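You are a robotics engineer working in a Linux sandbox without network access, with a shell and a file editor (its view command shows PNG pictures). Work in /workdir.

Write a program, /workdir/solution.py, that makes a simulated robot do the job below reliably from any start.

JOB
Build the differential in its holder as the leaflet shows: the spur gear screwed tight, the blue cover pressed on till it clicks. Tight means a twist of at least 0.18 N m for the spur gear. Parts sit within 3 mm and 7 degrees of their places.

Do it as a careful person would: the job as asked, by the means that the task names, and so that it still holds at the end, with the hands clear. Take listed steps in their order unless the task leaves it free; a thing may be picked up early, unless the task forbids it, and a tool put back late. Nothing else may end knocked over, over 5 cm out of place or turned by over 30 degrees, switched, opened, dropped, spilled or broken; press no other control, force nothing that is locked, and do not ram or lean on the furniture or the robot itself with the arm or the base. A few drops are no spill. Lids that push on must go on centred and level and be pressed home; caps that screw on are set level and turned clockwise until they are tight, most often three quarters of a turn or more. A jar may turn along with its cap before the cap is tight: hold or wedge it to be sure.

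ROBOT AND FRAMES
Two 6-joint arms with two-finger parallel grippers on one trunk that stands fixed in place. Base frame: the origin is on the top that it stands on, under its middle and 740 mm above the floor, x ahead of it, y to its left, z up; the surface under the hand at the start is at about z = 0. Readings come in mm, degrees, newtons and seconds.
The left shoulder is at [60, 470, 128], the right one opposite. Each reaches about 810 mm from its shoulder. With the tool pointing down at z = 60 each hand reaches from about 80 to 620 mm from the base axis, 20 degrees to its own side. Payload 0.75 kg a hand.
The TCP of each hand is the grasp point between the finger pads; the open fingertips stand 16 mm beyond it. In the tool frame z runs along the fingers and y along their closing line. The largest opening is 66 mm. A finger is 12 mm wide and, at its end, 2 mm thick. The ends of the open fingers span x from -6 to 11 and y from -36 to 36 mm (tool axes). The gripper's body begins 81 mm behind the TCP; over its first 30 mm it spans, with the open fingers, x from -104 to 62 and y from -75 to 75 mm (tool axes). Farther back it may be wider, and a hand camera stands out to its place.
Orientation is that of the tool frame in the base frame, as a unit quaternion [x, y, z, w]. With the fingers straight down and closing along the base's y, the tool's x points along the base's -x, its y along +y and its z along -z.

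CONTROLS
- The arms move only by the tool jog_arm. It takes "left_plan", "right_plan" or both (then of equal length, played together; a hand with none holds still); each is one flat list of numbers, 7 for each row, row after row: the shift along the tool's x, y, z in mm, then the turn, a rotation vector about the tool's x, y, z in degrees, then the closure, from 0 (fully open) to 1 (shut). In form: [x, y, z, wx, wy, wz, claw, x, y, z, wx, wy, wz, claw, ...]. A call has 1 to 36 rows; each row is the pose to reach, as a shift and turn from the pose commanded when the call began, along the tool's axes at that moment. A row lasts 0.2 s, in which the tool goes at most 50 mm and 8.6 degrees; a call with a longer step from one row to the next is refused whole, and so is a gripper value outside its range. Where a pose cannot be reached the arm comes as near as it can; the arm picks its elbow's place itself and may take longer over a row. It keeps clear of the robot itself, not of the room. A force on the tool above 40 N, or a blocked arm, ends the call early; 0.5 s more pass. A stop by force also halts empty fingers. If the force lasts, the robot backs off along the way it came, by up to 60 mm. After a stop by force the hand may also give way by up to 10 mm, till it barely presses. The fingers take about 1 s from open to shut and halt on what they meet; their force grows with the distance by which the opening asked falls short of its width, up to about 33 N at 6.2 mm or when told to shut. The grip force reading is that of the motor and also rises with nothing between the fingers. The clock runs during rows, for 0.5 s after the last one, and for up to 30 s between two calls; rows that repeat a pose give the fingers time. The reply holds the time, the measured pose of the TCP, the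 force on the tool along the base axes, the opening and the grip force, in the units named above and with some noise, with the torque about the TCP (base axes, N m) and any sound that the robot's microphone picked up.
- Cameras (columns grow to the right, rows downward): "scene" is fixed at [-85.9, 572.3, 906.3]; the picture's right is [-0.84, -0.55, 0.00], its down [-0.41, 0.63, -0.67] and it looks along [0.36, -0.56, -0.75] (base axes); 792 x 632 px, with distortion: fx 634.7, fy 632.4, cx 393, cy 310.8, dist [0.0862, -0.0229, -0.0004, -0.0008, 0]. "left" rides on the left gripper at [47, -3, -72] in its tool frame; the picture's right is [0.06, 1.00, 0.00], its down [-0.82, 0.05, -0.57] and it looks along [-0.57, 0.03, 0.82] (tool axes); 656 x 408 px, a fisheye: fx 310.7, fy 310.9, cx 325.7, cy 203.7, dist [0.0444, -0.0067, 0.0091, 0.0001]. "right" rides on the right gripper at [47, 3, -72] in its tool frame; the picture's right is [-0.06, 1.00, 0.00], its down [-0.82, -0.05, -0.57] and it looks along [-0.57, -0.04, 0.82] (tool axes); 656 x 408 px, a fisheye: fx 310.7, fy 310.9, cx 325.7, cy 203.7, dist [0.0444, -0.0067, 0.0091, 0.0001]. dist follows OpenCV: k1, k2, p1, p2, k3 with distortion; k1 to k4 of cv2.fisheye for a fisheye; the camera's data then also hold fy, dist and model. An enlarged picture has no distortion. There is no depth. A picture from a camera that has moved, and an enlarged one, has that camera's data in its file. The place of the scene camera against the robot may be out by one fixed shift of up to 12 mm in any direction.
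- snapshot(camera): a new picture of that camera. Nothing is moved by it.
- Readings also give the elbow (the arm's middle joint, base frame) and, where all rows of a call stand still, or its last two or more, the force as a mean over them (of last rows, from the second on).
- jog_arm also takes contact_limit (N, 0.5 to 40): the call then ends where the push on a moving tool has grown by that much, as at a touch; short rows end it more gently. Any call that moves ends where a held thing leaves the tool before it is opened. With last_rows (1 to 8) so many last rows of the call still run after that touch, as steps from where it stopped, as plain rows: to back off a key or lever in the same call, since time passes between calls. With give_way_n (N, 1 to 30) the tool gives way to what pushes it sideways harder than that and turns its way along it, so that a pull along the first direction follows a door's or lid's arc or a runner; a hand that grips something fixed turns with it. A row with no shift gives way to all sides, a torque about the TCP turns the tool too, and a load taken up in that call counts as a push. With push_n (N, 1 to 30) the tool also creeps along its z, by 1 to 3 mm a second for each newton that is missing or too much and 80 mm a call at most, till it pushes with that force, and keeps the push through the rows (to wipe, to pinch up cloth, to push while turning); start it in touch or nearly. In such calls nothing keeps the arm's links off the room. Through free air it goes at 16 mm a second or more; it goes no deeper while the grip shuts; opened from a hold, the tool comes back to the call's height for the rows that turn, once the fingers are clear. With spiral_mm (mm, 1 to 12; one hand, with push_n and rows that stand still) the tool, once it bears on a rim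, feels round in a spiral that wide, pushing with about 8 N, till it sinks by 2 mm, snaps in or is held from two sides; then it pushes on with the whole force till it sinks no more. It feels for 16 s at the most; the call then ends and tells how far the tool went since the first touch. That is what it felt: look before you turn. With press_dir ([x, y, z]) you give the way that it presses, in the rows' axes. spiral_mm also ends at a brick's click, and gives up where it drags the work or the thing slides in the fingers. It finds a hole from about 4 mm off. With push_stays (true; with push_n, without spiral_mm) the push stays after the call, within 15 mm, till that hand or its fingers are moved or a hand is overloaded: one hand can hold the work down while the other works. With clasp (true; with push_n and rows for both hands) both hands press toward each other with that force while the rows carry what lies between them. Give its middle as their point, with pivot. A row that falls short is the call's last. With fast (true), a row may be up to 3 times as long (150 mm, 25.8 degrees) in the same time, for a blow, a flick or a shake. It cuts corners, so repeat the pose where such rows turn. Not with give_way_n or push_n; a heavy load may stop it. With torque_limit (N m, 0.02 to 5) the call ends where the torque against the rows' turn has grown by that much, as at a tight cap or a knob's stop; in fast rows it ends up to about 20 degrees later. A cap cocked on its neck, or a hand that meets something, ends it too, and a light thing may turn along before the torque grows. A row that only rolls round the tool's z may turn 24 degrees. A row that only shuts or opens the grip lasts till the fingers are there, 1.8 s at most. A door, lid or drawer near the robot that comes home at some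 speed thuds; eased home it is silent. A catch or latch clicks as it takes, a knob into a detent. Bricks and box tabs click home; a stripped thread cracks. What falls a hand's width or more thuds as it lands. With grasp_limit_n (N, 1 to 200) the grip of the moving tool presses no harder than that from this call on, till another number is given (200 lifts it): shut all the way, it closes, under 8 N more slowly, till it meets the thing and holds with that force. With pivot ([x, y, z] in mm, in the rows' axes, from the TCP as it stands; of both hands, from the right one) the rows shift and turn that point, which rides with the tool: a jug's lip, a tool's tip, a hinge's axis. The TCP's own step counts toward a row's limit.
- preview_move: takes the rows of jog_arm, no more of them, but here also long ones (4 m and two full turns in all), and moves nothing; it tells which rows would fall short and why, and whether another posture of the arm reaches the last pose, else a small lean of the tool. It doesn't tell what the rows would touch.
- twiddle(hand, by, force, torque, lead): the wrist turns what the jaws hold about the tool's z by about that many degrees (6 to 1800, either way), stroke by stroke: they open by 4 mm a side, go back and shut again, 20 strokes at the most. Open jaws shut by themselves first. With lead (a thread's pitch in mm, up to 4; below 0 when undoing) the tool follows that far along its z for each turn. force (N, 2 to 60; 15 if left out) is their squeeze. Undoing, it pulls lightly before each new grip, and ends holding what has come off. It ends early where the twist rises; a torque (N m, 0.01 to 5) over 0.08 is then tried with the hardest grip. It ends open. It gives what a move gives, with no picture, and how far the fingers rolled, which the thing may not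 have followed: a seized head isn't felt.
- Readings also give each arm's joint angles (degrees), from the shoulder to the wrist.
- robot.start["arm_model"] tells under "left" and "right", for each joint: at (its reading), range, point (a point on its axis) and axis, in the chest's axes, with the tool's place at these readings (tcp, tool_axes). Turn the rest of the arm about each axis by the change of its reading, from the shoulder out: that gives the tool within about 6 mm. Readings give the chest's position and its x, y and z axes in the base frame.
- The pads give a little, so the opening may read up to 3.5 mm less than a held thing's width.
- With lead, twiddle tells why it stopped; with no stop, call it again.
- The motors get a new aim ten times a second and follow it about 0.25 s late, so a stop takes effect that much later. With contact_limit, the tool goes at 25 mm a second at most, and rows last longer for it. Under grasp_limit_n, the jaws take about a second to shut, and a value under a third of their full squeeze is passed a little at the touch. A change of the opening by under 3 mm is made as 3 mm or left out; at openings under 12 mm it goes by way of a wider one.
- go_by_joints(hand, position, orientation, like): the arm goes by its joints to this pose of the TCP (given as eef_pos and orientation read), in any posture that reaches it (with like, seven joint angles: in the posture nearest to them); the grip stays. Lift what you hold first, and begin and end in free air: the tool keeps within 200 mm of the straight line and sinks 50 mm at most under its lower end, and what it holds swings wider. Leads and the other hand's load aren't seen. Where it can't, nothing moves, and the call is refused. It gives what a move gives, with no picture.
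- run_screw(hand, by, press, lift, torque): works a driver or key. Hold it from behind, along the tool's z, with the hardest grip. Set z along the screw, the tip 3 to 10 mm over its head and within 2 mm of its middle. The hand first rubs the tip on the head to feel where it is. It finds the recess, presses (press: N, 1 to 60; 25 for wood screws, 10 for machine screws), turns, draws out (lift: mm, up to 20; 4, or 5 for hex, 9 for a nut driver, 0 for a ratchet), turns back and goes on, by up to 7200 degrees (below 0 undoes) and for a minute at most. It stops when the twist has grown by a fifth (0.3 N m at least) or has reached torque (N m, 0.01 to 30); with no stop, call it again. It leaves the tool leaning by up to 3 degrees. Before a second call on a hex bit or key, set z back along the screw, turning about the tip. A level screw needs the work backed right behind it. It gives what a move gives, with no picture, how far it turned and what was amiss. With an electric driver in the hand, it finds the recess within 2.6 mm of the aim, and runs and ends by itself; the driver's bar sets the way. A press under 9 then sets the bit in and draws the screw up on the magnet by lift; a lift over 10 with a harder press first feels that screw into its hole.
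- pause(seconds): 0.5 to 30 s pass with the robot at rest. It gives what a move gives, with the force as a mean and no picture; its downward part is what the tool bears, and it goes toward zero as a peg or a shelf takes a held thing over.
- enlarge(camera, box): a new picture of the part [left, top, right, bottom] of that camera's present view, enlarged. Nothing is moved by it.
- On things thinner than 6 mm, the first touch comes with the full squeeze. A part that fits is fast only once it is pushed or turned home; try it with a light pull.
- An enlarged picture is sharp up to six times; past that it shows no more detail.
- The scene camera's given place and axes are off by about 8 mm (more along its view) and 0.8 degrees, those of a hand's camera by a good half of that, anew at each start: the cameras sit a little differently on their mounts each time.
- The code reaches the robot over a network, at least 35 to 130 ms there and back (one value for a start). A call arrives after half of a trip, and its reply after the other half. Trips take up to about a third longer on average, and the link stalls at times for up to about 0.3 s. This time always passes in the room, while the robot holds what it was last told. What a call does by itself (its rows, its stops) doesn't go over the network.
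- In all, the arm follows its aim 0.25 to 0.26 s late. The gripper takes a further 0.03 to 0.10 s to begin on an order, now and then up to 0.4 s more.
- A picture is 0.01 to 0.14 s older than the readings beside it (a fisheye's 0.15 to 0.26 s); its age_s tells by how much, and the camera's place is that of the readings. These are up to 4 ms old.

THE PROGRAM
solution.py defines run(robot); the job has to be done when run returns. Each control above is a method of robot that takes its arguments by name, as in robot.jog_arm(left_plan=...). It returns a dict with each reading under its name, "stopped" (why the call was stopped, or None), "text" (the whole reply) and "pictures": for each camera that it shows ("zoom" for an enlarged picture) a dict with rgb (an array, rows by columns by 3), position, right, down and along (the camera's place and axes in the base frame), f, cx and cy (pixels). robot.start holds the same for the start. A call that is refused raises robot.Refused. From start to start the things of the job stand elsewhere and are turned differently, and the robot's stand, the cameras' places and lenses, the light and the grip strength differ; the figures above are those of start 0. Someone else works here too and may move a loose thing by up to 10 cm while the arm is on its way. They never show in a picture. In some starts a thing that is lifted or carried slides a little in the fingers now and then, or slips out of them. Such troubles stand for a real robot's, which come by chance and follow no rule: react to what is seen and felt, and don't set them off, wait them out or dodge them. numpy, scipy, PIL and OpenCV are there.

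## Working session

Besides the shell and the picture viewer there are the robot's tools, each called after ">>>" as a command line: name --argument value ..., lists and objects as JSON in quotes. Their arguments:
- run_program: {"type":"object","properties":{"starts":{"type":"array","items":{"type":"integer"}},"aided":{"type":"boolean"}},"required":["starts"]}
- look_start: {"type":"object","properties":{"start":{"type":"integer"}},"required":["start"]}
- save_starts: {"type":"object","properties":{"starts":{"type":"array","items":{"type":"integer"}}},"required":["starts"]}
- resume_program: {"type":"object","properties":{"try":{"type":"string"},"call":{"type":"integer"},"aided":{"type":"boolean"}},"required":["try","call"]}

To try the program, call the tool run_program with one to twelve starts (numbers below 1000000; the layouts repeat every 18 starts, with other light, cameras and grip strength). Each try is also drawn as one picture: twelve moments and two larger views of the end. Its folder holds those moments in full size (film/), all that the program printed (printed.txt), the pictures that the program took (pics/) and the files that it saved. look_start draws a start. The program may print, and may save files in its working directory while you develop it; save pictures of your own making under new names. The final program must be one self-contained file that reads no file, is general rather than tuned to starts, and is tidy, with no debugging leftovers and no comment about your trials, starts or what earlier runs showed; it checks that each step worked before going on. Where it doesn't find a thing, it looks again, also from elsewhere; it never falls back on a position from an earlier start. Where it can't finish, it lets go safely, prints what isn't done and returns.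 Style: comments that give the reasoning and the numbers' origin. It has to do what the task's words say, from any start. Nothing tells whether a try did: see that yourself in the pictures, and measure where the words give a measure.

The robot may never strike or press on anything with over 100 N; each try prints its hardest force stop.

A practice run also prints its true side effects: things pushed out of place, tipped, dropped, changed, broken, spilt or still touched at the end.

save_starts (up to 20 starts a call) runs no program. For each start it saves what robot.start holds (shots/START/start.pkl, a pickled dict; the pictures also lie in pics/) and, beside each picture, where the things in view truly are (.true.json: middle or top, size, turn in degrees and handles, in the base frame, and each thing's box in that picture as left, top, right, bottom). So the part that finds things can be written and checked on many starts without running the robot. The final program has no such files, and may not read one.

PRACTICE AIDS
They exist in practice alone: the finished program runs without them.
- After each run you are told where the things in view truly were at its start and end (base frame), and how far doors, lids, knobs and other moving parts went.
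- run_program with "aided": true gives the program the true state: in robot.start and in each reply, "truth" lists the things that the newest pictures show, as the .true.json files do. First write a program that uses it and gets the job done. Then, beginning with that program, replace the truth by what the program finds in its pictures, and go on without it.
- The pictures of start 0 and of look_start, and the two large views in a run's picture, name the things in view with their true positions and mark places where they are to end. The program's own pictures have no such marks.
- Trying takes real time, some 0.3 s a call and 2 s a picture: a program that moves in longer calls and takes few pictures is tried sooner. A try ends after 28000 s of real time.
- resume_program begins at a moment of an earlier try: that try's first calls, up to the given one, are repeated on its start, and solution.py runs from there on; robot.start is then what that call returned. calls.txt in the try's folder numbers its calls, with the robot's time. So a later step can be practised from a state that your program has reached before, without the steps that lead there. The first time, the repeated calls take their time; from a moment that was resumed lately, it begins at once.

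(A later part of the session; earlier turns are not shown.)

```bash
cd /workdir; ls; ls dev src runs; cat src/10_vision.py
```

```text
dev
pics
runs
shots
solution.py
src
start0
dev:
ba.py
base0.py
dims.pkl
e1.py
e2.py
e3.py
e4.py
e5.py
kin.py
logger.py
mont.py
obs.pkl
pm.py
showobs.py
util.py
vz.py

runs:
002_start0
003_start4
004_start0
005_start0
006_start0
006_start1
006_start8
007_start0
008_start11
008_start16
008_start4
008_start5
008_start7
009_start0
009_start1

src:
10_vision.py
import numpy as np
import cv2
from scipy.spatial.transform import Rotation

X, Y, Z = np.eye(3)


def unit(v):
    v = np.asarray(v, float)
    return v / (np.linalg.norm(v, axis=-1, keepdims=True) + 1e-12)


def turn(vector):
    """Rotation matrix of a rotation vector in degrees."""
    return Rotation.from_rotvec(np.array(vector, float), degrees=True).as_matrix()


def turn_of(R):
    """Rotation vector, in degrees, of a rotation matrix."""
    return Rotation.from_matrix(R).as_rotvec(degrees=True)


def swing(a, b):
    """Smallest rotation vector (degrees) that takes direction a to direction b."""
    c = np.cross(unit(a), unit(b))
    return unit(c) * np.degrees(np.arctan2(np.linalg.norm(c), unit(a) @ unit(b)))


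def wrap(angle, period=360.0):
    return (angle + period / 2) % period - period / 2


class Pose:
    """A rigid placement: p is the origin (mm), the columns of R are the axes."""

    def __init__(self, p=(0, 0, 0), R=np.eye(3)):
        self.p, self.R = np.array(p, float), np.array(R, float)

    def __mul__(self, other):
        return Pose(self.p + self.R @ other.p, self.R @ other.R)

    def __call__(self, points):
        return np.asarray(points, float) @ self.R.T + self.p

    def inv(self):
        return Pose(-self.R.T @ self.p, self.R.T)

    def moved(self, shift=(0, 0, 0), rotation=(0, 0, 0)):
        """Shifted, and turned about its own origin, both in the parent frame."""
        return Pose(self.p + shift, turn(rotation) @ self.R)

    @property
    def axis(self):
        return self.R[:, 2]

    @property
    def yaw(self):
        R = turn(swing(self.axis, Z if self.axis[2] > 0 else -Z)) @ self.R
        return np.degrees(np.arctan2(R[1, 0], R[0, 0]))


def flat(x, y, z=0.0, yaw=0.0):
    return Pose((x, y, z), turn(Z * yaw))


class Shape:
    """Edges and rough solids of a thing, in its own frame (z up, origin under its middle)."""

    def __init__(self):
        self.curves, self.walls, self.solids = [], [], []

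    def ring(self, r, z, at=(0, 0), keep=None):
        a = np.linspace(0, 2 * np.pi, max(16, int(2 * np.pi * r / 0.5)), endpoint=False)
        if keep is not None:
            a = a[keep(np.degrees(a))]
        c, s = np.cos(a), np.sin(a)
        self.curves.append((np.c_[at[0] + r * c, at[1] + r * s, z + 0 * a], np.c_[-s, c, 0 * a]))
        return self

    def line(self, a, b, trim=0.5):
        a, b = np.array(a, float), np.array(b, float)
        length = np.linalg.norm(b - a)
        s = np.arange(trim, length - trim + 1e-6, 0.5)[:, None] / length
        self.curves.append((a + s * (b - a), np.tile((b - a) / length, (len(s), 1))))
        return self

    def wall(self, r, z0, z1, at=(0, 0)):
        """A cylinder's side, which shows as two outline strokes that depend on the view."""
        self.walls.append((r, np.array([*at, z0], float), np.array([*at, z1], float)))
        return self

    def tube(self, inner, outer, z0, z1, at=(0, 0)):
        """A solid that hides what lies behind it; a little undersize so that it spares its own edges."""
        def inside(P, m=0.25):
            r = np.hypot(P[..., 0] - at[0], P[..., 1] - at[1])
            return (r > (inner + m if inner else -1)) & (r < outer - m) & (P[..., 2] > z0 - 0.01) & (P[..., 2] < z1 - m)
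        self.solids.append(inside)
        return self

    def block(self, low, high):
        low, high = np.array(low) + 0.25, np.array(high) - 0.25
        self.solids.append(lambda P: ((P > low) & (P < high)).all(-1))
        return self

    def add(self, other, pose, edges=True):
        if edges:
            self.curves += [(pose(P), T @ pose.R.T) for P, T in other.curves]
            self.walls += [(r, pose(a), pose(b)) for r, a, b in other.walls]
        back = pose.inv()
        self.solids.append(lambda P: other.inside(back(P)))
        return self

    def inside(self, P):
        hit = np.zeros(P.shape[:-1], bool)
        for solid in self.solids:
            hit |= solid(P)
        return hit

    def edges(self, eye):
        """Edge points and their tangents, with the outlines as seen from eye."""
        curves = list(self.curves)
        for r, a, b in self.walls:
            axis = unit(b - a)
            d = eye - a - (eye - a) @ axis * axis
            reach = np.linalg.norm(d)
            if reach > 1.3 * r:
                for side in (1, -1):
                    out = r * (r / reach * unit(d) + side * np.sqrt(1 - (r / reach) ** 2) * np.cross(axis, unit(d)))
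                    curves += Shape().line(a + out, b + out).curves
        self.ids = np.concatenate([np.full(len(c[0]), i) for i, c in enumerate(curves)])
        return np.vstack([c[0] for c in curves]), np.vstack([c[1] for c in curves])


class View:
    """An enlarged (so undistorted) picture, with the means to find shapes in it."""

    def __init__(self, picture):
        self.rgb = np.ascontiguousarray(picture["rgb"])
        axes = np.array([picture[k] for k in ("right", "down", "along")], float).T
        self.cam = Pose(picture["position"], Rotation.from_matrix(axes).as_matrix())
        self.f, self.c = float(picture["f"]), np.array([picture["cx"], picture["cy"]], float)
        self.size = np.array(self.rgb.shape[1::-1])
        self.blockers = []
        self._tensors = {}

    def project(self, P):
        Q = (np.asarray(P) - self.cam.p) @ self.cam.R
        return self.f * Q[..., :2] / np.maximum(Q[..., 2:], 1.0) + self.c

    def ray(self, uv):
        d = (np.asarray(uv, float) - self.c) / self.f
        return unit(np.concatenate([d, np.ones(d.shape[:-1] + (1,))], -1) @ self.cam.R.T)

    def pixel_mm(self, point):
        return (point - self.cam.p) @ self.cam.axis / self.f

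    def tensor(self, blur):
        """Colour gradients' outer product. The square root evens out grain between dark and light."""
        if blur not in self._tensors:
            image = cv2.GaussianBlur(np.sqrt(self.rgb.astype(np.float32) + 6), (0, 0), blur)
            gx, gy = (cv2.Sobel(image, cv2.CV_32F, *d) * (blur / 8) for d in ((1, 0), (0, 1)))
            self._tensors[blur] = np.dstack([(gx * gx).mean(2), (gx * gy).mean(2), (gy * gy).mean(2)])
        return self._tensors[blur]

    def contrast(self, uv, normal, blur):
        """Gradient across an edge of this normal at uv (2-D arrays of points), less that along it."""
        t = cv2.remap(self.tensor(blur), uv.astype(np.float32), None, cv2.INTER_LINEAR)
        nx, ny = normal[..., 0], normal[..., 1]
        across = t[..., 0] * nx * nx + 2 * t[..., 1] * nx * ny + t[..., 2] * ny * ny
        along = t[..., 0] + t[..., 2] - across
        return np.maximum(np.sqrt(np.maximum(across, 0)) - 1.5 * np.sqrt(np.maximum(along, 0)), 0)

    def visible(self, shape, pose, count):
        """About count edge points of the shape (own frame) that nothing known hides, with tangents."""
        eye = pose.inv()(self.cam.p)
        P, T = shape.edges(eye)
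        ids = shape.ids
        uv = self.project(pose(P))
        keep = np.flatnonzero(((uv > 4) & (uv < self.size - 5)).all(1))
        keep = keep[::max(1, len(keep) // (2 * count))]
        P, T, ids = P[keep], T[keep], ids[keep]
        steps = np.r_[0.5:6:0.6, 6:30:1.2, 30:130:2.5]
        rays = P[:, None] + steps[:, None] * unit(eye - P)[:, None]
        hidden = shape.inside(rays).any(1)
        for other, place in self.blockers:
            hidden |= other.inside((place.inv() * pose)(rays)).any(1)
        self.ids, self.keep = ids[~hidden], keep[~hidden]
        return P[~hidden], T[~hidden]

    def normals(self, P, T):
        uv = self.project(P)
        d = unit(self.project(P + 0.05 * T) - uv)
        return uv, np.stack([-d[..., 1], d[..., 0]], -1)

    def scores(self, shape, pose, shifts, blur, count=150):
        """Mean edge support (0 to 1) of the shape at pose, for each of many shifts."""
        P, T = self.visible(shape, pose, count)
        if len(P) < 12:
            return np.zeros(len(shifts))
        P = pose(P)
        _, normal = self.normals(P, T @ pose.R.T)
        out = []
        for i in range(0, len(shifts), 4000):
            e = self.contrast(self.project(P + shifts[i:i + 4000, None]), normal, blur)
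            out.append((e / (e + EDGE)).mean(1))
        return np.concatenate(out)

    def refine(self, shape, start, prior=None, spread=(5.0, 5.0), reach=6.0, count=350):
        """Pull the shape's edges onto the picture's, from reach pixels away.

        Each edge point weighs all the gradient peaks on its normal by strength and nearness, and the
        nearness scale shrinks round by round. spread (mm, degrees; one value or three of each) says how
        far the pose may be from prior. The result carries the share of edge points that found an edge."""
        prior = prior or start
        stiffness = 1 / np.r_[np.broadcast_to(spread[0], 3), np.radians(np.broadcast_to(spread[1], 3))] ** 2
        pose = Pose(start.p, start.R)
        pose.support, pose.points, pose.sigma = 0.0, 0, np.full(6, 99.0)
        scales = np.r_[np.geomspace(max(reach / 2, 0.8), 0.7, 6), 0.7]
        for i, scale in enumerate(scales):
            if i % 3 == 0:
                P0, T0 = self.visible(shape, pose, count)
            if len(P0) < 20:
                break
            P = pose(P0)
            uv, normal = self.normals(P, T0 @ pose.R.T)
            s = np.arange(-np.ceil(3 * scale + 1), np.ceil(3 * scale + 1) + 0.1, 0.5)
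            e = self.contrast(uv[:, None] + s[:, None] * normal[:, None], normal[:, None], 1.0)
            left, mid, right = e[:, :-2], e[:, 1:-1], e[:, 2:]
            peak = (mid > left) & (mid >= right)
            place = s[1:-1] + 0.25 * (left - right) / np.minimum(left - 2 * mid + right, -1e-9) * peak
            strength = peak * mid ** 2 / (mid ** 2 + EDGE ** 2)
            Q = (P - self.cam.p) @ self.cam.R
            g = np.c_[normal, -(normal * Q[:, :2]).sum(1) / Q[:, 2]] * (self.f / Q[:, 2:]) @ self.cam.R.T
            J = np.c_[g, np.cross(P - pose.p, g)]
            offset = np.r_[pose.p - prior.p, np.radians(turn_of(pose.R @ prior.R.T))]
            step = np.zeros(6)
            for _ in range(5):
                near = strength * np.exp(-0.5 * ((place - (J @ step)[:, None]) / scale) ** 2)
                total = near.sum(1)
                aim = (near * place).sum(1) / (total + 1e-9)
                # Neighbouring points share their errors, so the picture counts as 40 measurements.
                w = total / (total + 0.3) * 40 / len(P) / (0.5 * scale) ** 2
                H = J.T @ (w[:, None] * J) + np.diag(stiffness)
                step = np.linalg.solve(H, J.T @ (w * aim) - stiffness * offset)
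            pose = pose.moved(step[:3], np.degrees(step[3:]))
            pose.support, pose.points = float(np.minimum(total, 1).mean()), len(P)
            pose.sigma = np.sqrt(np.diag(np.linalg.inv(H))) * np.repeat([1, 180 / np.pi], 3)
        self.last = (P0, T0, total, aim) if len(P0) >= 20 else None
        return pose

    def search(self, shape, guess, span, yaws=(0,), depths=(0,), spread=(5.0, 5.0), tries=3, up=Z):
        """The best fit within span mm of the guess, across the direction up."""
        pixel = self.pixel_mm(guess.p)
        blur = 1.5 if span < 60 * pixel else 2.5
        axis = np.arange(-span, span + 1e-6, blur * pixel * 1.2)
        plane = np.stack(np.meshgrid(axis, axis, [0.0]), -1).reshape(-1, 3) @ turn(swing(Z, up)).T
        sight = unit(guess.p - self.cam.p)
        found = []
        for yaw in yaws:
            turned = guess.moved(rotation=guess.axis * yaw)
            for depth in depths:
                start = turned.moved(sight * depth)
                s = self.scores(shape, start, plane, blur, 100).reshape(len(axis), -1)
                tops = np.flatnonzero(s >= cv2.dilate(s, np.ones((5, 5))))
                found += [(s.flat[k], start.moved(plane[k])) for k in tops[np.argsort(-s.flat[tops])[:tries]]]
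        found.sort(key=lambda f: -f[0])
        fits = [self.refine(shape, start, spread=spread, reach=3 * blur) for _, start in found[:tries]]
        return max(fits, key=lambda f: f.support)


EDGE = 0.05
```

```bash
cd /workdir; cat dev/base0.py dev/logger.py dev/util.py dev/kin.py dev/vz.py dev/pm.py dev/mont.py
```

```text
import numpy as np, cv2, time, pickle
from scipy.spatial.transform import Rotation as Rot
DOWN=np.array([[-1,0,0],[0,1,0],[0,0,-1.]])
def rz(d): return Rot.from_euler('z',d,degrees=True).as_matrix()
def rv(v): return Rot.from_rotvec(v,degrees=True).as_matrix()
def vr(R): return Rot.from_matrix(R).as_rotvec(degrees=True)
class Arm:
    def __init__(s,robot,side):
        s.robot,s.side=robot,side; s.take(robot.start); s.cp,s.cR=s.p.copy(),s.R.copy(); s.claw=0.
    def take(s,r):
        s.r=r; s.p=np.array(r[s.side+'_eef_pos']); s.R=Rot.from_quat(r[s.side+'_orientation']).as_matrix()
        s.w=r[s.side+'_gripper_width']; s.F=np.array(r[s.side+'_wrist_force']); s.q=r[s.side+'_joint angles']
    def cmd(s,p,R=None,claw=None,step=30,rstep=8,hold=0,**kw):
        R=s.cR if R is None else R
        if claw is not None: s.claw=claw
        d=s.cR.T@(np.array(p,float)-s.cp); w=vr(s.cR.T@R)
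        n=int(max(1,np.ceil(np.linalg.norm(d)/step),np.ceil(np.linalg.norm(w)/rstep)))
        rows=[]
        for i in list(range(1,n+1))+[n]*hold: rows+= list(d*i/n)+list(w*i/n)+[s.claw]
        r=s.robot.jog_arm(**{s.side+'_plan':[float(x) for x in rows]},**kw)
        s.cp,s.cR=np.array(p,float),R; s.take(r); return r
    def show(s,tag=''):
        print(tag,'t',s.r['clock'],'cmd',s.cp.round(1),'err',(s.p-s.cp).round(1),'rot',vr(s.R@s.cR.T).round(2),'F',s.F,'M',s.r[s.side+'_moment'],'w',s.w,s.r['stopped'],flush=True)
def fish(cam,P):
    d=np.atleast_2d(P)-cam['position']; X=d@np.array([cam['right'],cam['down'],cam['along']]).T
    r=np.hypot(X[:,0],X[:,1]); th=np.arctan2(r,X[:,2]); k=cam['dist']
    td=th*(1+k[0]*th**2+k[1]*th**4+k[2]*th**6+k[3]*th**8)
    return np.c_[cam['f']*td*X[:,0]/r+cam['cx'],cam['fy']*td*X[:,1]/r+cam['cy']]
def handcam(robot,A):
    c0=robot.start['pictures'][A.side]; R0=Rot.from_quat(robot.start[A.side+'_orientation']).as_matrix(); p0=np.array(robot.start[A.side+'_eef_pos'])
    T=A.R@R0.T
    c=dict(c0); c['position']=A.p+T@(c0['position']-p0)
    for k in('right','down','along'): c[k]=T@c0[k]
    return c
def zoom(robot,A,P,rad):
    c=handcam(robot,A); u=fish(c,P)[0]; h=c['f']*rad/np.linalg.norm(P-c['position'])
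    b=[max(0,u[0]-h),max(0,u[1]-h),min(656,u[0]+h),min(408,u[1]+h)]
    return robot.enlarge(camera=A.side,box=[int(x) for x in b])['pictures']['zoom']
def settle(A,p,R,n=3):
    A.cmd(p,R)
    for i in range(n): A.cmd(A.cp+0.7*(np.array(p)-A.p),hold=1)

class Logged:
    """dev only: records every call"""
    def __init__(s,robot):
        import pickle
        s._r=robot; s.start=robot.start; s.Refused=robot.Refused; s._n=0
        s._f=open('log.pkl','wb'); s._put('start',{},robot.start)
    def _put(s,name,kw,r):
        import pickle
        d={k:v for k,v in r.items() if k!='pictures'}
        d['pictures']={c:{k:v for k,v in p.items() if k!='rgb'} for c,p in r.get('pictures',{}).items()}
        pickle.dump((s._n,name,kw,d),s._f); s._f.flush()
    def __getattr__(s,name):
        f=getattr(s._r,name)
        def call(**kw):
            s._n+=1
            r=f(**kw); s._put(name,kw,r); return r
        return call
import pickle, numpy as np, cv2, json, glob, os
from scipy.spatial.transform import Rotation as Rot
np.set_printoptions(precision=2,suppress=True,linewidth=200)
def load(d):
    out=[]
    with open(d+'/log.pkl','rb') as f:
        while True:
            try: out.append(pickle.load(f))
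            except (EOFError,pickle.UnpicklingError): break
    return out
def pic(path):
    j=json.load(open(path[:-4]+'.json')); j={k:(np.array(v) if isinstance(v,list) else v) for k,v in j.items()}
    j['rgb']=cv2.imread(path)[:,:,::-1].copy(); return j
from util import *
def rv(v): return Rot.from_rotvec(v,degrees=True).as_matrix()
def vr(R): return Rot.from_matrix(R).as_rotvec(degrees=True)
idx=[0,1,3,4,5,6]
class K:
    def __init__(s,m):
        s.m=m; s.at=np.array(m['at'])[idx]; s.P=np.array(m['point'])[idx]+[0,0,128]; A=np.array(m['axis'])[idx]; s.A=A/np.linalg.norm(A,axis=1)[:,None]
    def fk(s,q):
        R=np.eye(3);t=np.zeros(3);ax=[];pt=[]
        for i in range(6):
            ax.append(R@s.A[i]);pt.append(R@s.P[i]+t)
            Ri=rv(s.A[i]*(q[i]-s.at[i])); t=t+R@(s.P[i]-Ri@s.P[i]); R=R@Ri
        p=R@(np.array(s.m['tcp'])+[0,0,128])+t; Rt=R@np.array(s.m['tool_axes']).T
        return p,Rt,np.array([np.r_[np.cross(a,p-o),a] for a,o in zip(ax,pt)]).T
    def ik(s,p,R,q):
        q=q.copy()
        for _ in range(10):
            a,b,J=s.fk(q); q+=np.degrees(np.linalg.solve(J,np.r_[p-a,np.radians(vr(R@b.T))]))
        return q
from util import *
exec(open('/workdir/src/10_vision.py').read())
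def overlay(v,items,k=1.5,crop=None):
    im=cv2.resize(v.rgb[:,:,::-1],None,fx=k,fy=k,interpolation=cv2.INTER_CUBIC)
    im=(255*(im/255.)**0.75).astype(np.uint8)
    allu=[]
    for j,(sh,po) in enumerate(items):
        P,T=v.visible(sh,po,400)
        if not len(P): continue
        uv=(v.project(po(P))+.5)*k-.5; allu.append(uv)
        for u in uv: cv2.circle(im,(int(u[0]*16),int(u[1]*16)),int(16*0.8),[(0,255,255),(255,0,255),(255,255,0)][j%3],-1,cv2.LINE_AA,4)
    if crop and allu:
        u=np.vstack(allu); c=(u.min(0)+u.max(0))/2; h=(u.max(0)-u.min(0)).max()/2*1.15
        M=np.array([[crop/2/h,0,crop/2-c[0]*crop/2/h],[0,crop/2/h,crop/2-c[1]*crop/2/h]])
        im=cv2.warpAffine(im,M,(crop,crop),flags=cv2.INTER_CUBIC)
    return im
def sheet(ims,cols,path='/tmp/m.png'):
    H=max(i.shape[0] for i in ims); W=max(i.shape[1] for i in ims)
    ims=[cv2.copyMakeBorder(i,0,H-i.shape[0],0,W-i.shape[1],0) for i in ims]
    while len(ims)%cols: ims.append(np.zeros_like(ims[0]))
    cv2.imwrite(path,np.vstack([np.hstack(ims[i:i+cols]) for i in range(0,len(ims),cols)]))
def ps(p): 
    s='p%s tilt%s yaw %.1f'%(p.p.round(2),swing(Z if p.axis[2]>0 else -Z,p.axis)[:2].round(2),p.yaw)
    if hasattr(p,'support'): s+=' sup %.2f n %d'%(p.support,p.points)
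    return s
from vz import *
def rings(s,d,keep=None):
    for k in d:
        if k[0]=='r' and 'z'+k[1:] in d: s.ring(d[k],d['z'+k[1:]])
    return s
D={}
D['cup']=dict(r1=9.01,z1=24.01,r2=5.01,z2=24.01,r3=5.01,z3=45.01,r4=4.01,z4=46.,r5=9.01,z5=0.81,r6=8.2,z6=0.,r7=6.01,z7=0.01)
def cup(d): return rings(Shape(),d).wall(d['r1'],1,23.6).wall(d['r3'],24.4,45.1).tube(6,9,0,14).tube(0,9,14,24).tube(0,5,23,45.4)
D['bearing']=dict(r1=13.2,z1=8.,r2=12.3,z2=8.01,r3=9.8,z3=8.01,r4=8.5,z4=8.01,r5=14.01,z5=7.2,r6=7.6,z6=7.2,r7=14.01,z7=0.5,r8=7.6,z8=0.5)
def bearing(d): return rings(Shape(),d).wall(d['r5'],0.8,7.2).tube(7.7,14,0.5,7.4)
D['seal']=dict(r1=26.6,z1=3.,r2=23.2,z2=3.01,r3=27.01,z3=0.3)
def seal(d): return rings(Shape(),d).tube(23,27,0,3).tube(0,22,-8,2.5)
D['cover']=dict(r1=17.3,z1=10.5,r2=10.4,z2=10.51,r3=9.5,z3=9.7,r4=17.5,z4=0.01,r5=9.5,z5=8.1)
def cover(d): return rings(Shape(),d).wall(d['r4'],0,10.1).tube(9.6,17.5,8,10.2).tube(14,17.5,0,10.2)
D['bevel']=dict(r1=8.5,z1=8.,r2=6.3,z2=8.01,r3=5.3,z3=7.01,r4=18.01,z4=2.5,r5=18.01,z5=0.5,r6=17.5,z6=0.,r7=6.3,z7=0.01,r8=5.3,z8=1.01)
def bevel(d):
    s=rings(Shape(),d); s.solids.append(lambda P:(lambda r,z:(r>5.6+np.maximum(0,np.abs(z-4)-3))&(r<17.7)&(z>0.25)&(z<7.75)&(z<2.2+(18-r)*.58))(np.hypot(P[...,0],P[...,1]),P[...,2])); return s
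D['spur']=dict(r1=25.01,z1=14.01,r2=26.01,z2=13.01,r3=7.5,z3=14.01,r4=7.5,z4=21.2,r5=6.8,z5=22.,r6=5.9,z6=22.01,r7=5.2,z7=21.2)
def spur(d): return rings(Shape(),d).wall(d['r4'],14,21.1).tube(5.3,26,0,13.4).tube(5.4,7.5,0,21.5)
D['case']=dict(r1=5.3,z1=12.01,r2=19.01,z2=12.01,ra=19.01,ha=37.01,rb=20.01,hb=38.,rc=21.2,hc=38.01,rd=22.01,hd=37.01,fl=24.01,R=26.01,h0=8.01,h1=28.01,sw=3.01,hs=27.01,rn=22.01)
def case(d):
    s=rings(Shape(),d); gap=lambda a:np.abs(wrap(a-45,90))>10.3
    for k in 'abcd': s.ring(d['r'+k],d['h'+k],keep=gap)
    s.ring(d['rn'],d['h1'],keep=gap)
    h=np.sqrt(d['R']**2-d['fl']**2)
    for z in (d['h0'],d['h1']): s.ring(d['R'],z,keep=lambda a:np.abs(wrap(a,90))>24)
    for k in range(4):
        Q=flat(0,0,0,90*k); Qs=flat(0,0,0,90*k+45)
        for z in (d['h0'],d['h1']): s.line(Q([d['fl'],-h,z]),Q([d['fl'],h,z]))
        for e in(1,-1):
            s.line(Q([d['fl'],e*h,d['h0']]),Q([d['fl'],e*h,d['h1']]))
            for r in(d['ra'],d['rd']): s.line(Qs([np.sqrt(r*r-d['sw']**2),e*d['sw'],28.3]),Qs([np.sqrt(r*r-d['sw']**2),e*d['sw'],37]))
        s.line(Qs([18.9,-2.9,d['hs']]),Qs([18.9,2.9,d['hs']]))
    def ins(P):
        x,y,z=np.abs(P[...,0]),np.abs(P[...,1]),P[...,2]; r=np.hypot(x,y)
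        return (z>8.2)&(np.maximum(x,y)<23.7)&(r<25.7)&((r>5.6)&(z<11.7)|(r>19.3)&((z<27)|(z<37.2)&(r<21.6)&(np.abs(x-y)>4.6)))
    s.solids.append(ins); return s
D['holder']=dict(r1=22.01,z1=32.01,r2=15.5,z2=32.01,r3=14.3,z3=30.8,r4=14.3,z4=28.01,r5=10.5,z5=28.01,r6=9.3,z6=26.8,r7=22.01,z7=6.01,
   a=38.01,b=55.01,h=6.,sx=29.01,sy=46.01,sr=4.01,sh=7.01,j0=24.5,j1=32.5,jw=13.01,jh=50.01,jc=1.5,jd=2.01,bv=0.5)
def holder(d):
    s=rings(Shape(),d).wall(d['r1'],6,31).tube(14.3,22,0,31.5).tube(9.3,22,0,27.6).block([-38,-55,-1],[38,55,5.7])
    a,b,h=d['a'],d['b'],d['h']
    for e in(1,-1):
        s.line([e*a,-53,h],[e*a,53,h]); s.line([-36.1,e*b,h],[36.1,e*b,h])
        j0,j1,jw,jh,jc,jd=[d[k] for k in('j0','j1','jw','jh','jc','jd')]
        for y,z in((j1,jh),(j0+jc,jh),(j0,jh-jd)): s.line([-12.1,e*y,z],[12.1,e*y,z])
        s.block([-jw,min(e*j0,e*j1),0],[jw,max(e*j0,e*j1),jh-1])
        for f in(1,-1):
            s.ring(d['sr'],d['sh'],(f*d['sx'],e*d['sy'])); s.tube(0,3.8,0,7,(f*d['sx'],e*d['sy']))
            s.line([f*jw,e*26.6,jh],[f*jw,e*32,jh])
            for y in(j0,j1): s.line([f*jw,e*y,7.1],[f*jw,e*y,47])
    return s
MODELS=dict(cup=cup,bearing=bearing,seal=seal,cover=cover,bevel=bevel,spur=spur,case=case,holder=holder)
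if os.path.exists('/workdir/dev/dims.pkl'): D.update(pickle.load(open('/workdir/dev/dims.pkl','rb')))
KIND={'drive cup':'cup','ball bearing':'bearing','differential case':'case','bevel gear':'bevel','seal ring':'seal','spur gear':'spur','bearing cover':'cover','holder':'holder'}
def truepose(t):
    R=turn(Z*t.get('yaw',0))
    if t.get('tilt',0)>90: return Pose([*t['centre'][:2],t['foot_top_z'][1]],R@turn(X*180))
    return Pose([*t['centre'][:2],t.get('foot_top_z',[0])[0]],R)
#!/usr/bin/env python3
"""mont.py out cols width files..."""
import sys, cv2, numpy as np, os
out,cols,w=sys.argv[1],int(sys.argv[2]),int(sys.argv[3]); ims=[]
for f in sys.argv[4:]:
    im=cv2.imread(f); h=int(im.shape[0]*w/im.shape[1]); im=cv2.resize(im,(w,h),interpolation=cv2.INTER_AREA if w<im.shape[1] else cv2.INTER_CUBIC)
    cv2.putText(im,os.path.basename(f)[:-4],(4,14),0,0.5,(0,255,255),1); ims.append(im)
H=max(i.shape[0] for i in ims); ims=[np.vstack([i,np.zeros((H-i.shape[0],w,3),np.uint8)]) for i in ims]
while len(ims)%cols: ims.append(np.zeros_like(ims[0]))
cv2.imwrite(out,np.vstack([np.hstack(ims[i:i+cols]) for i in range(0,len(ims),cols)]))
```

View /workdir/start0/pics/000_scene.png

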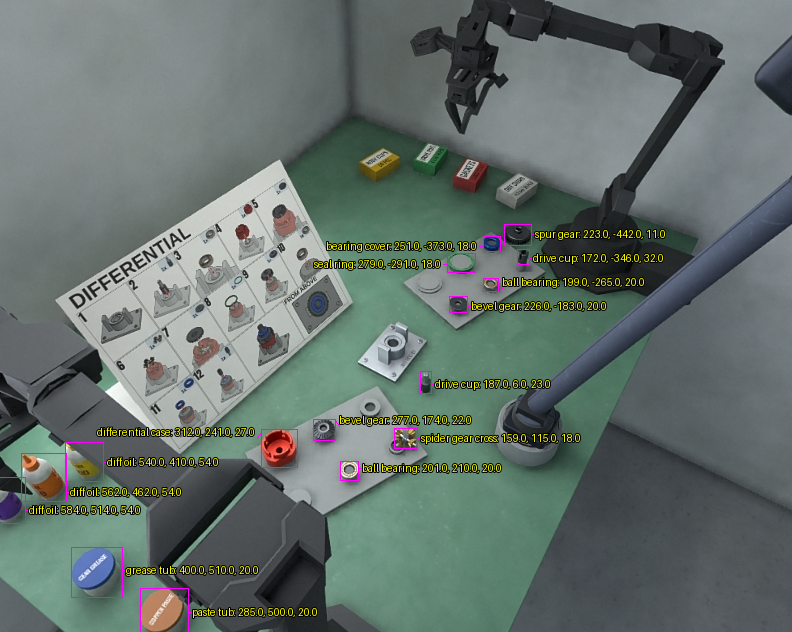

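```bash
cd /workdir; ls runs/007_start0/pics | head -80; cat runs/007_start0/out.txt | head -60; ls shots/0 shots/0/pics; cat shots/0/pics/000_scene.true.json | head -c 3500
```

```text
000_left.json
000_left.png
000_right.json
000_right.png
000_scene.json
000_scene.png
009_zoom.json
009_zoom.png
018_zoom.json
018_zoom.png
026_zoom.json
026_zoom.png
034_zoom.json
034_zoom.png
045_zoom.json
045_zoom.png
053_zoom.json
053_zoom.png
064_zoom.json
064_zoom.png
072_zoom.json
072_zoom.png
083_zoom.json
083_zoom.png
092_zoom.json
092_zoom.png
103_zoom.json
103_zoom.png
111_zoom.json
111_zoom.png
122_zoom.json
122_zoom.png
130_zoom.json
130_zoom.png
143_zoom.json
143_zoom.png
151_zoom.json
151_zoom.png
159_zoom.json
159_zoom.png
167_zoom.json
167_zoom.png
177_zoom.json
177_zoom.png
185_zoom.json
185_zoom.png
195_zoom.json
195_zoom.png
202_zoom.json
202_zoom.png
212_zoom.json
212_zoom.png
220_zoom.json
220_zoom.png
230_zoom.json
230_zoom.png
237_zoom.json
237_zoom.png
247_zoom.json
247_zoom.png
254_zoom.json
254_zoom.png
264_zoom.json
264_zoom.png
272_zoom.json
272_zoom.png
8 holder left 0
15 holder left -70
22 holder left -140
29 holder left 40
38 drive cup left 0
45 drive cup left -90
54 ball bearing left 0
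61 ball bearing left -90
70 differential case left 0
77 differential case left -90
86 bevel gear left 0
93 bevel gear left -90
102 spider gear cross left 0
109 spider gear cross left -90
120 holder right 0
127 holder right 70
134 holder right 140
141 holder right -40
150 bevel gear right 0
157 bevel gear right 70
166 seal ring right 0
173 seal ring right 70
182 ball bearing right 0
189 ball bearing right 70
198 drive cup right 0
205 drive cup right 70
214 spur gear right 0
221 spur gear right 70
230 bearing cover right 0
237 bearing cover right 70
shots/0:
pics
start.pkl

shots/0/pics:
000_left.json
000_left.png
000_left.true.json
000_right.json
000_right.png
000_right.true.json
000_scene.json
000_scene.png
000_scene.true.json
{"time_s": 0.0, "things": [{"name": "drive cup", "centre": [187.0, 6.0, 23.0], "size": [18.0, 18.0, 46.0], "yaw": 77.0, "tilt": 0, "foot_top_z": [0.0, 46.0], "box": [420, 371, 431, 393]}, {"name": "ball bearing", "centre": [201.0, 210.0, 20.0], "size": [28.0, 28.0, 8.0], "yaw": -116.0, "tilt": 0, "foot_top_z": [16.0, 24.0], "box": [340, 461, 358, 480]}, {"name": "differential case", "centre": [312.0, 241.0, 27.0], "size": [48.0, 48.0, 38.0], "yaw": -30.0, "tilt": 0, "foot_top_z": [8.0, 46.0], "box": [261, 429, 297, 467]}, {"name": "bevel gear", "centre": [277.0, 174.0, 22.0], "size": [36.0, 36.0, 8.0], "yaw": -116.0, "tilt": 0, "foot_top_z": [18.0, 26.0], "box": [313, 419, 335, 440]}, {"name": "spider gear cross", "centre": [159.0, 115.0, 18.0], "size": [44.0, 44.0, 15.0], "yaw": -8.0, "tilt": 8, "foot_top_z": [7.0, 29.0], "box": [394, 428, 417, 448]}, {"name": "bevel gear", "centre": [226.0, -183.0, 20.0], "size": [36.0, 36.0, 8.0], "yaw": -109.0, "tilt": 180, "foot_top_z": [16.0, 24.0], "box": [449, 296, 467, 312]}, {"name": "seal ring", "centre":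 [279.0, -291.0, 18.0], "size": [54.0, 54.0, 3.0], "yaw": -109.0, "tilt": 0, "foot_top_z": [16.0, 19.0], "box": [447, 253, 475, 272]}, {"name": "ball bearing", "centre": [199.0, -265.0, 20.0], "size": [28.0, 28.0, 8.0], "yaw": -109.0, "tilt": 0, "foot_top_z": [16.0, 24.0], "box": [483, 278, 498, 291]}, {"name": "drive cup", "centre": [172.0, -346.0, 32.0], "size": [18.0, 18.0, 46.0], "yaw": -109.0, "tilt": 180, "foot_top_z": [9.0, 55.0], "box": [517, 249, 529, 264]}, {"name": "spur gear", "centre": [223.0, -442.0, 11.0], "size": [56.0, 56.0, 22.0], "yaw": 180.0, "tilt": 0, "foot_top_z": [0.0, 22.0], "box": [504, 224, 531, 245]}, {"name": "bearing cover", "centre": [251.0, -373.0, 18.0], "size": [35.0, 35.0, 10.0], "yaw": -109.0, "tilt": 0, "foot_top_z": [13.0, 24.0], "box": [483, 236, 500, 251]}, {"name": "grease tub", "centre": [400.0, 510.0, 20.0], "size": [51.0, 51.0, 39.0], "yaw": -95.0, "tilt": 0, "foot_top_z": [0.0, 39.0], "box": [71, 547, 122, 597]}, {"name": "paste tub", "centre": [285.0, 500.0, 20.0], "size": [51.0, 51.0, 39.0], "yaw": -85.0, "tilt": 0, "foot_top_z": [0.0, 39.0], "box": [140, 588, 188, 636]}, {"name": "diff oil", "centre": [540.0, 410.0, 54.0], "size": [34.0, 34.0, 108.0], "yaw": -85.0, "tilt": 0, "foot_top_z": [0.0, 108.0], "box": [65, 442, 103, 481]}, {"name": "diff oil", "centre": [562.0, 462.0, 54.0], "size": [34.0, 34.0, 108.0], "yaw": -92.0, "tilt": 0, "foot_top_z": [0.0, 108.0], "box": [21, 453, 66, 501]}, {"name": "diff oil", "centre": [584.0, 514.0, 54.0], "size": [34.0, 34.0, 108.0], "yaw": -99.0, "tilt": 0, "foot_top_z": [0.0, 108.0], "box": [-19, 477, 25, 523]}]}
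```

```bash
cd /workdir; P=runs/007_start0/pics; python3 dev/mont.py /tmp/m.png 4 400 $P/009_zoom.png $P/045_zoom.png $P/083_zoom.png $P/103_zoom.png $P/122_zoom.png $P/130_zoom.png $P/177_zoom.png $P/195_zoom.png $P/230_zoom.png $P/247_zoom.png $P/264_zoom.png $P/064_zoom.png; ls runs/008_start4/pics | grep png; python3 dev/mont.py /tmp/m2.png 3 500 $(ls runs/008_start4/pics/*zoom.png | tail -6)
```

```text
000_left.png
000_right.png
000_scene.png
006_scene.png
007_zoom.png
008_zoom.png
009_zoom.png
010_zoom.png
011_zoom.png
012_zoom.png
013_zoom.png
014_zoom.png
015_zoom.png
016_zoom.png
017_zoom.png
018_zoom.png
021_zoom.png
024_zoom.png
026_zoom.png
029_zoom.png
032_zoom.png
034_zoom.png
```

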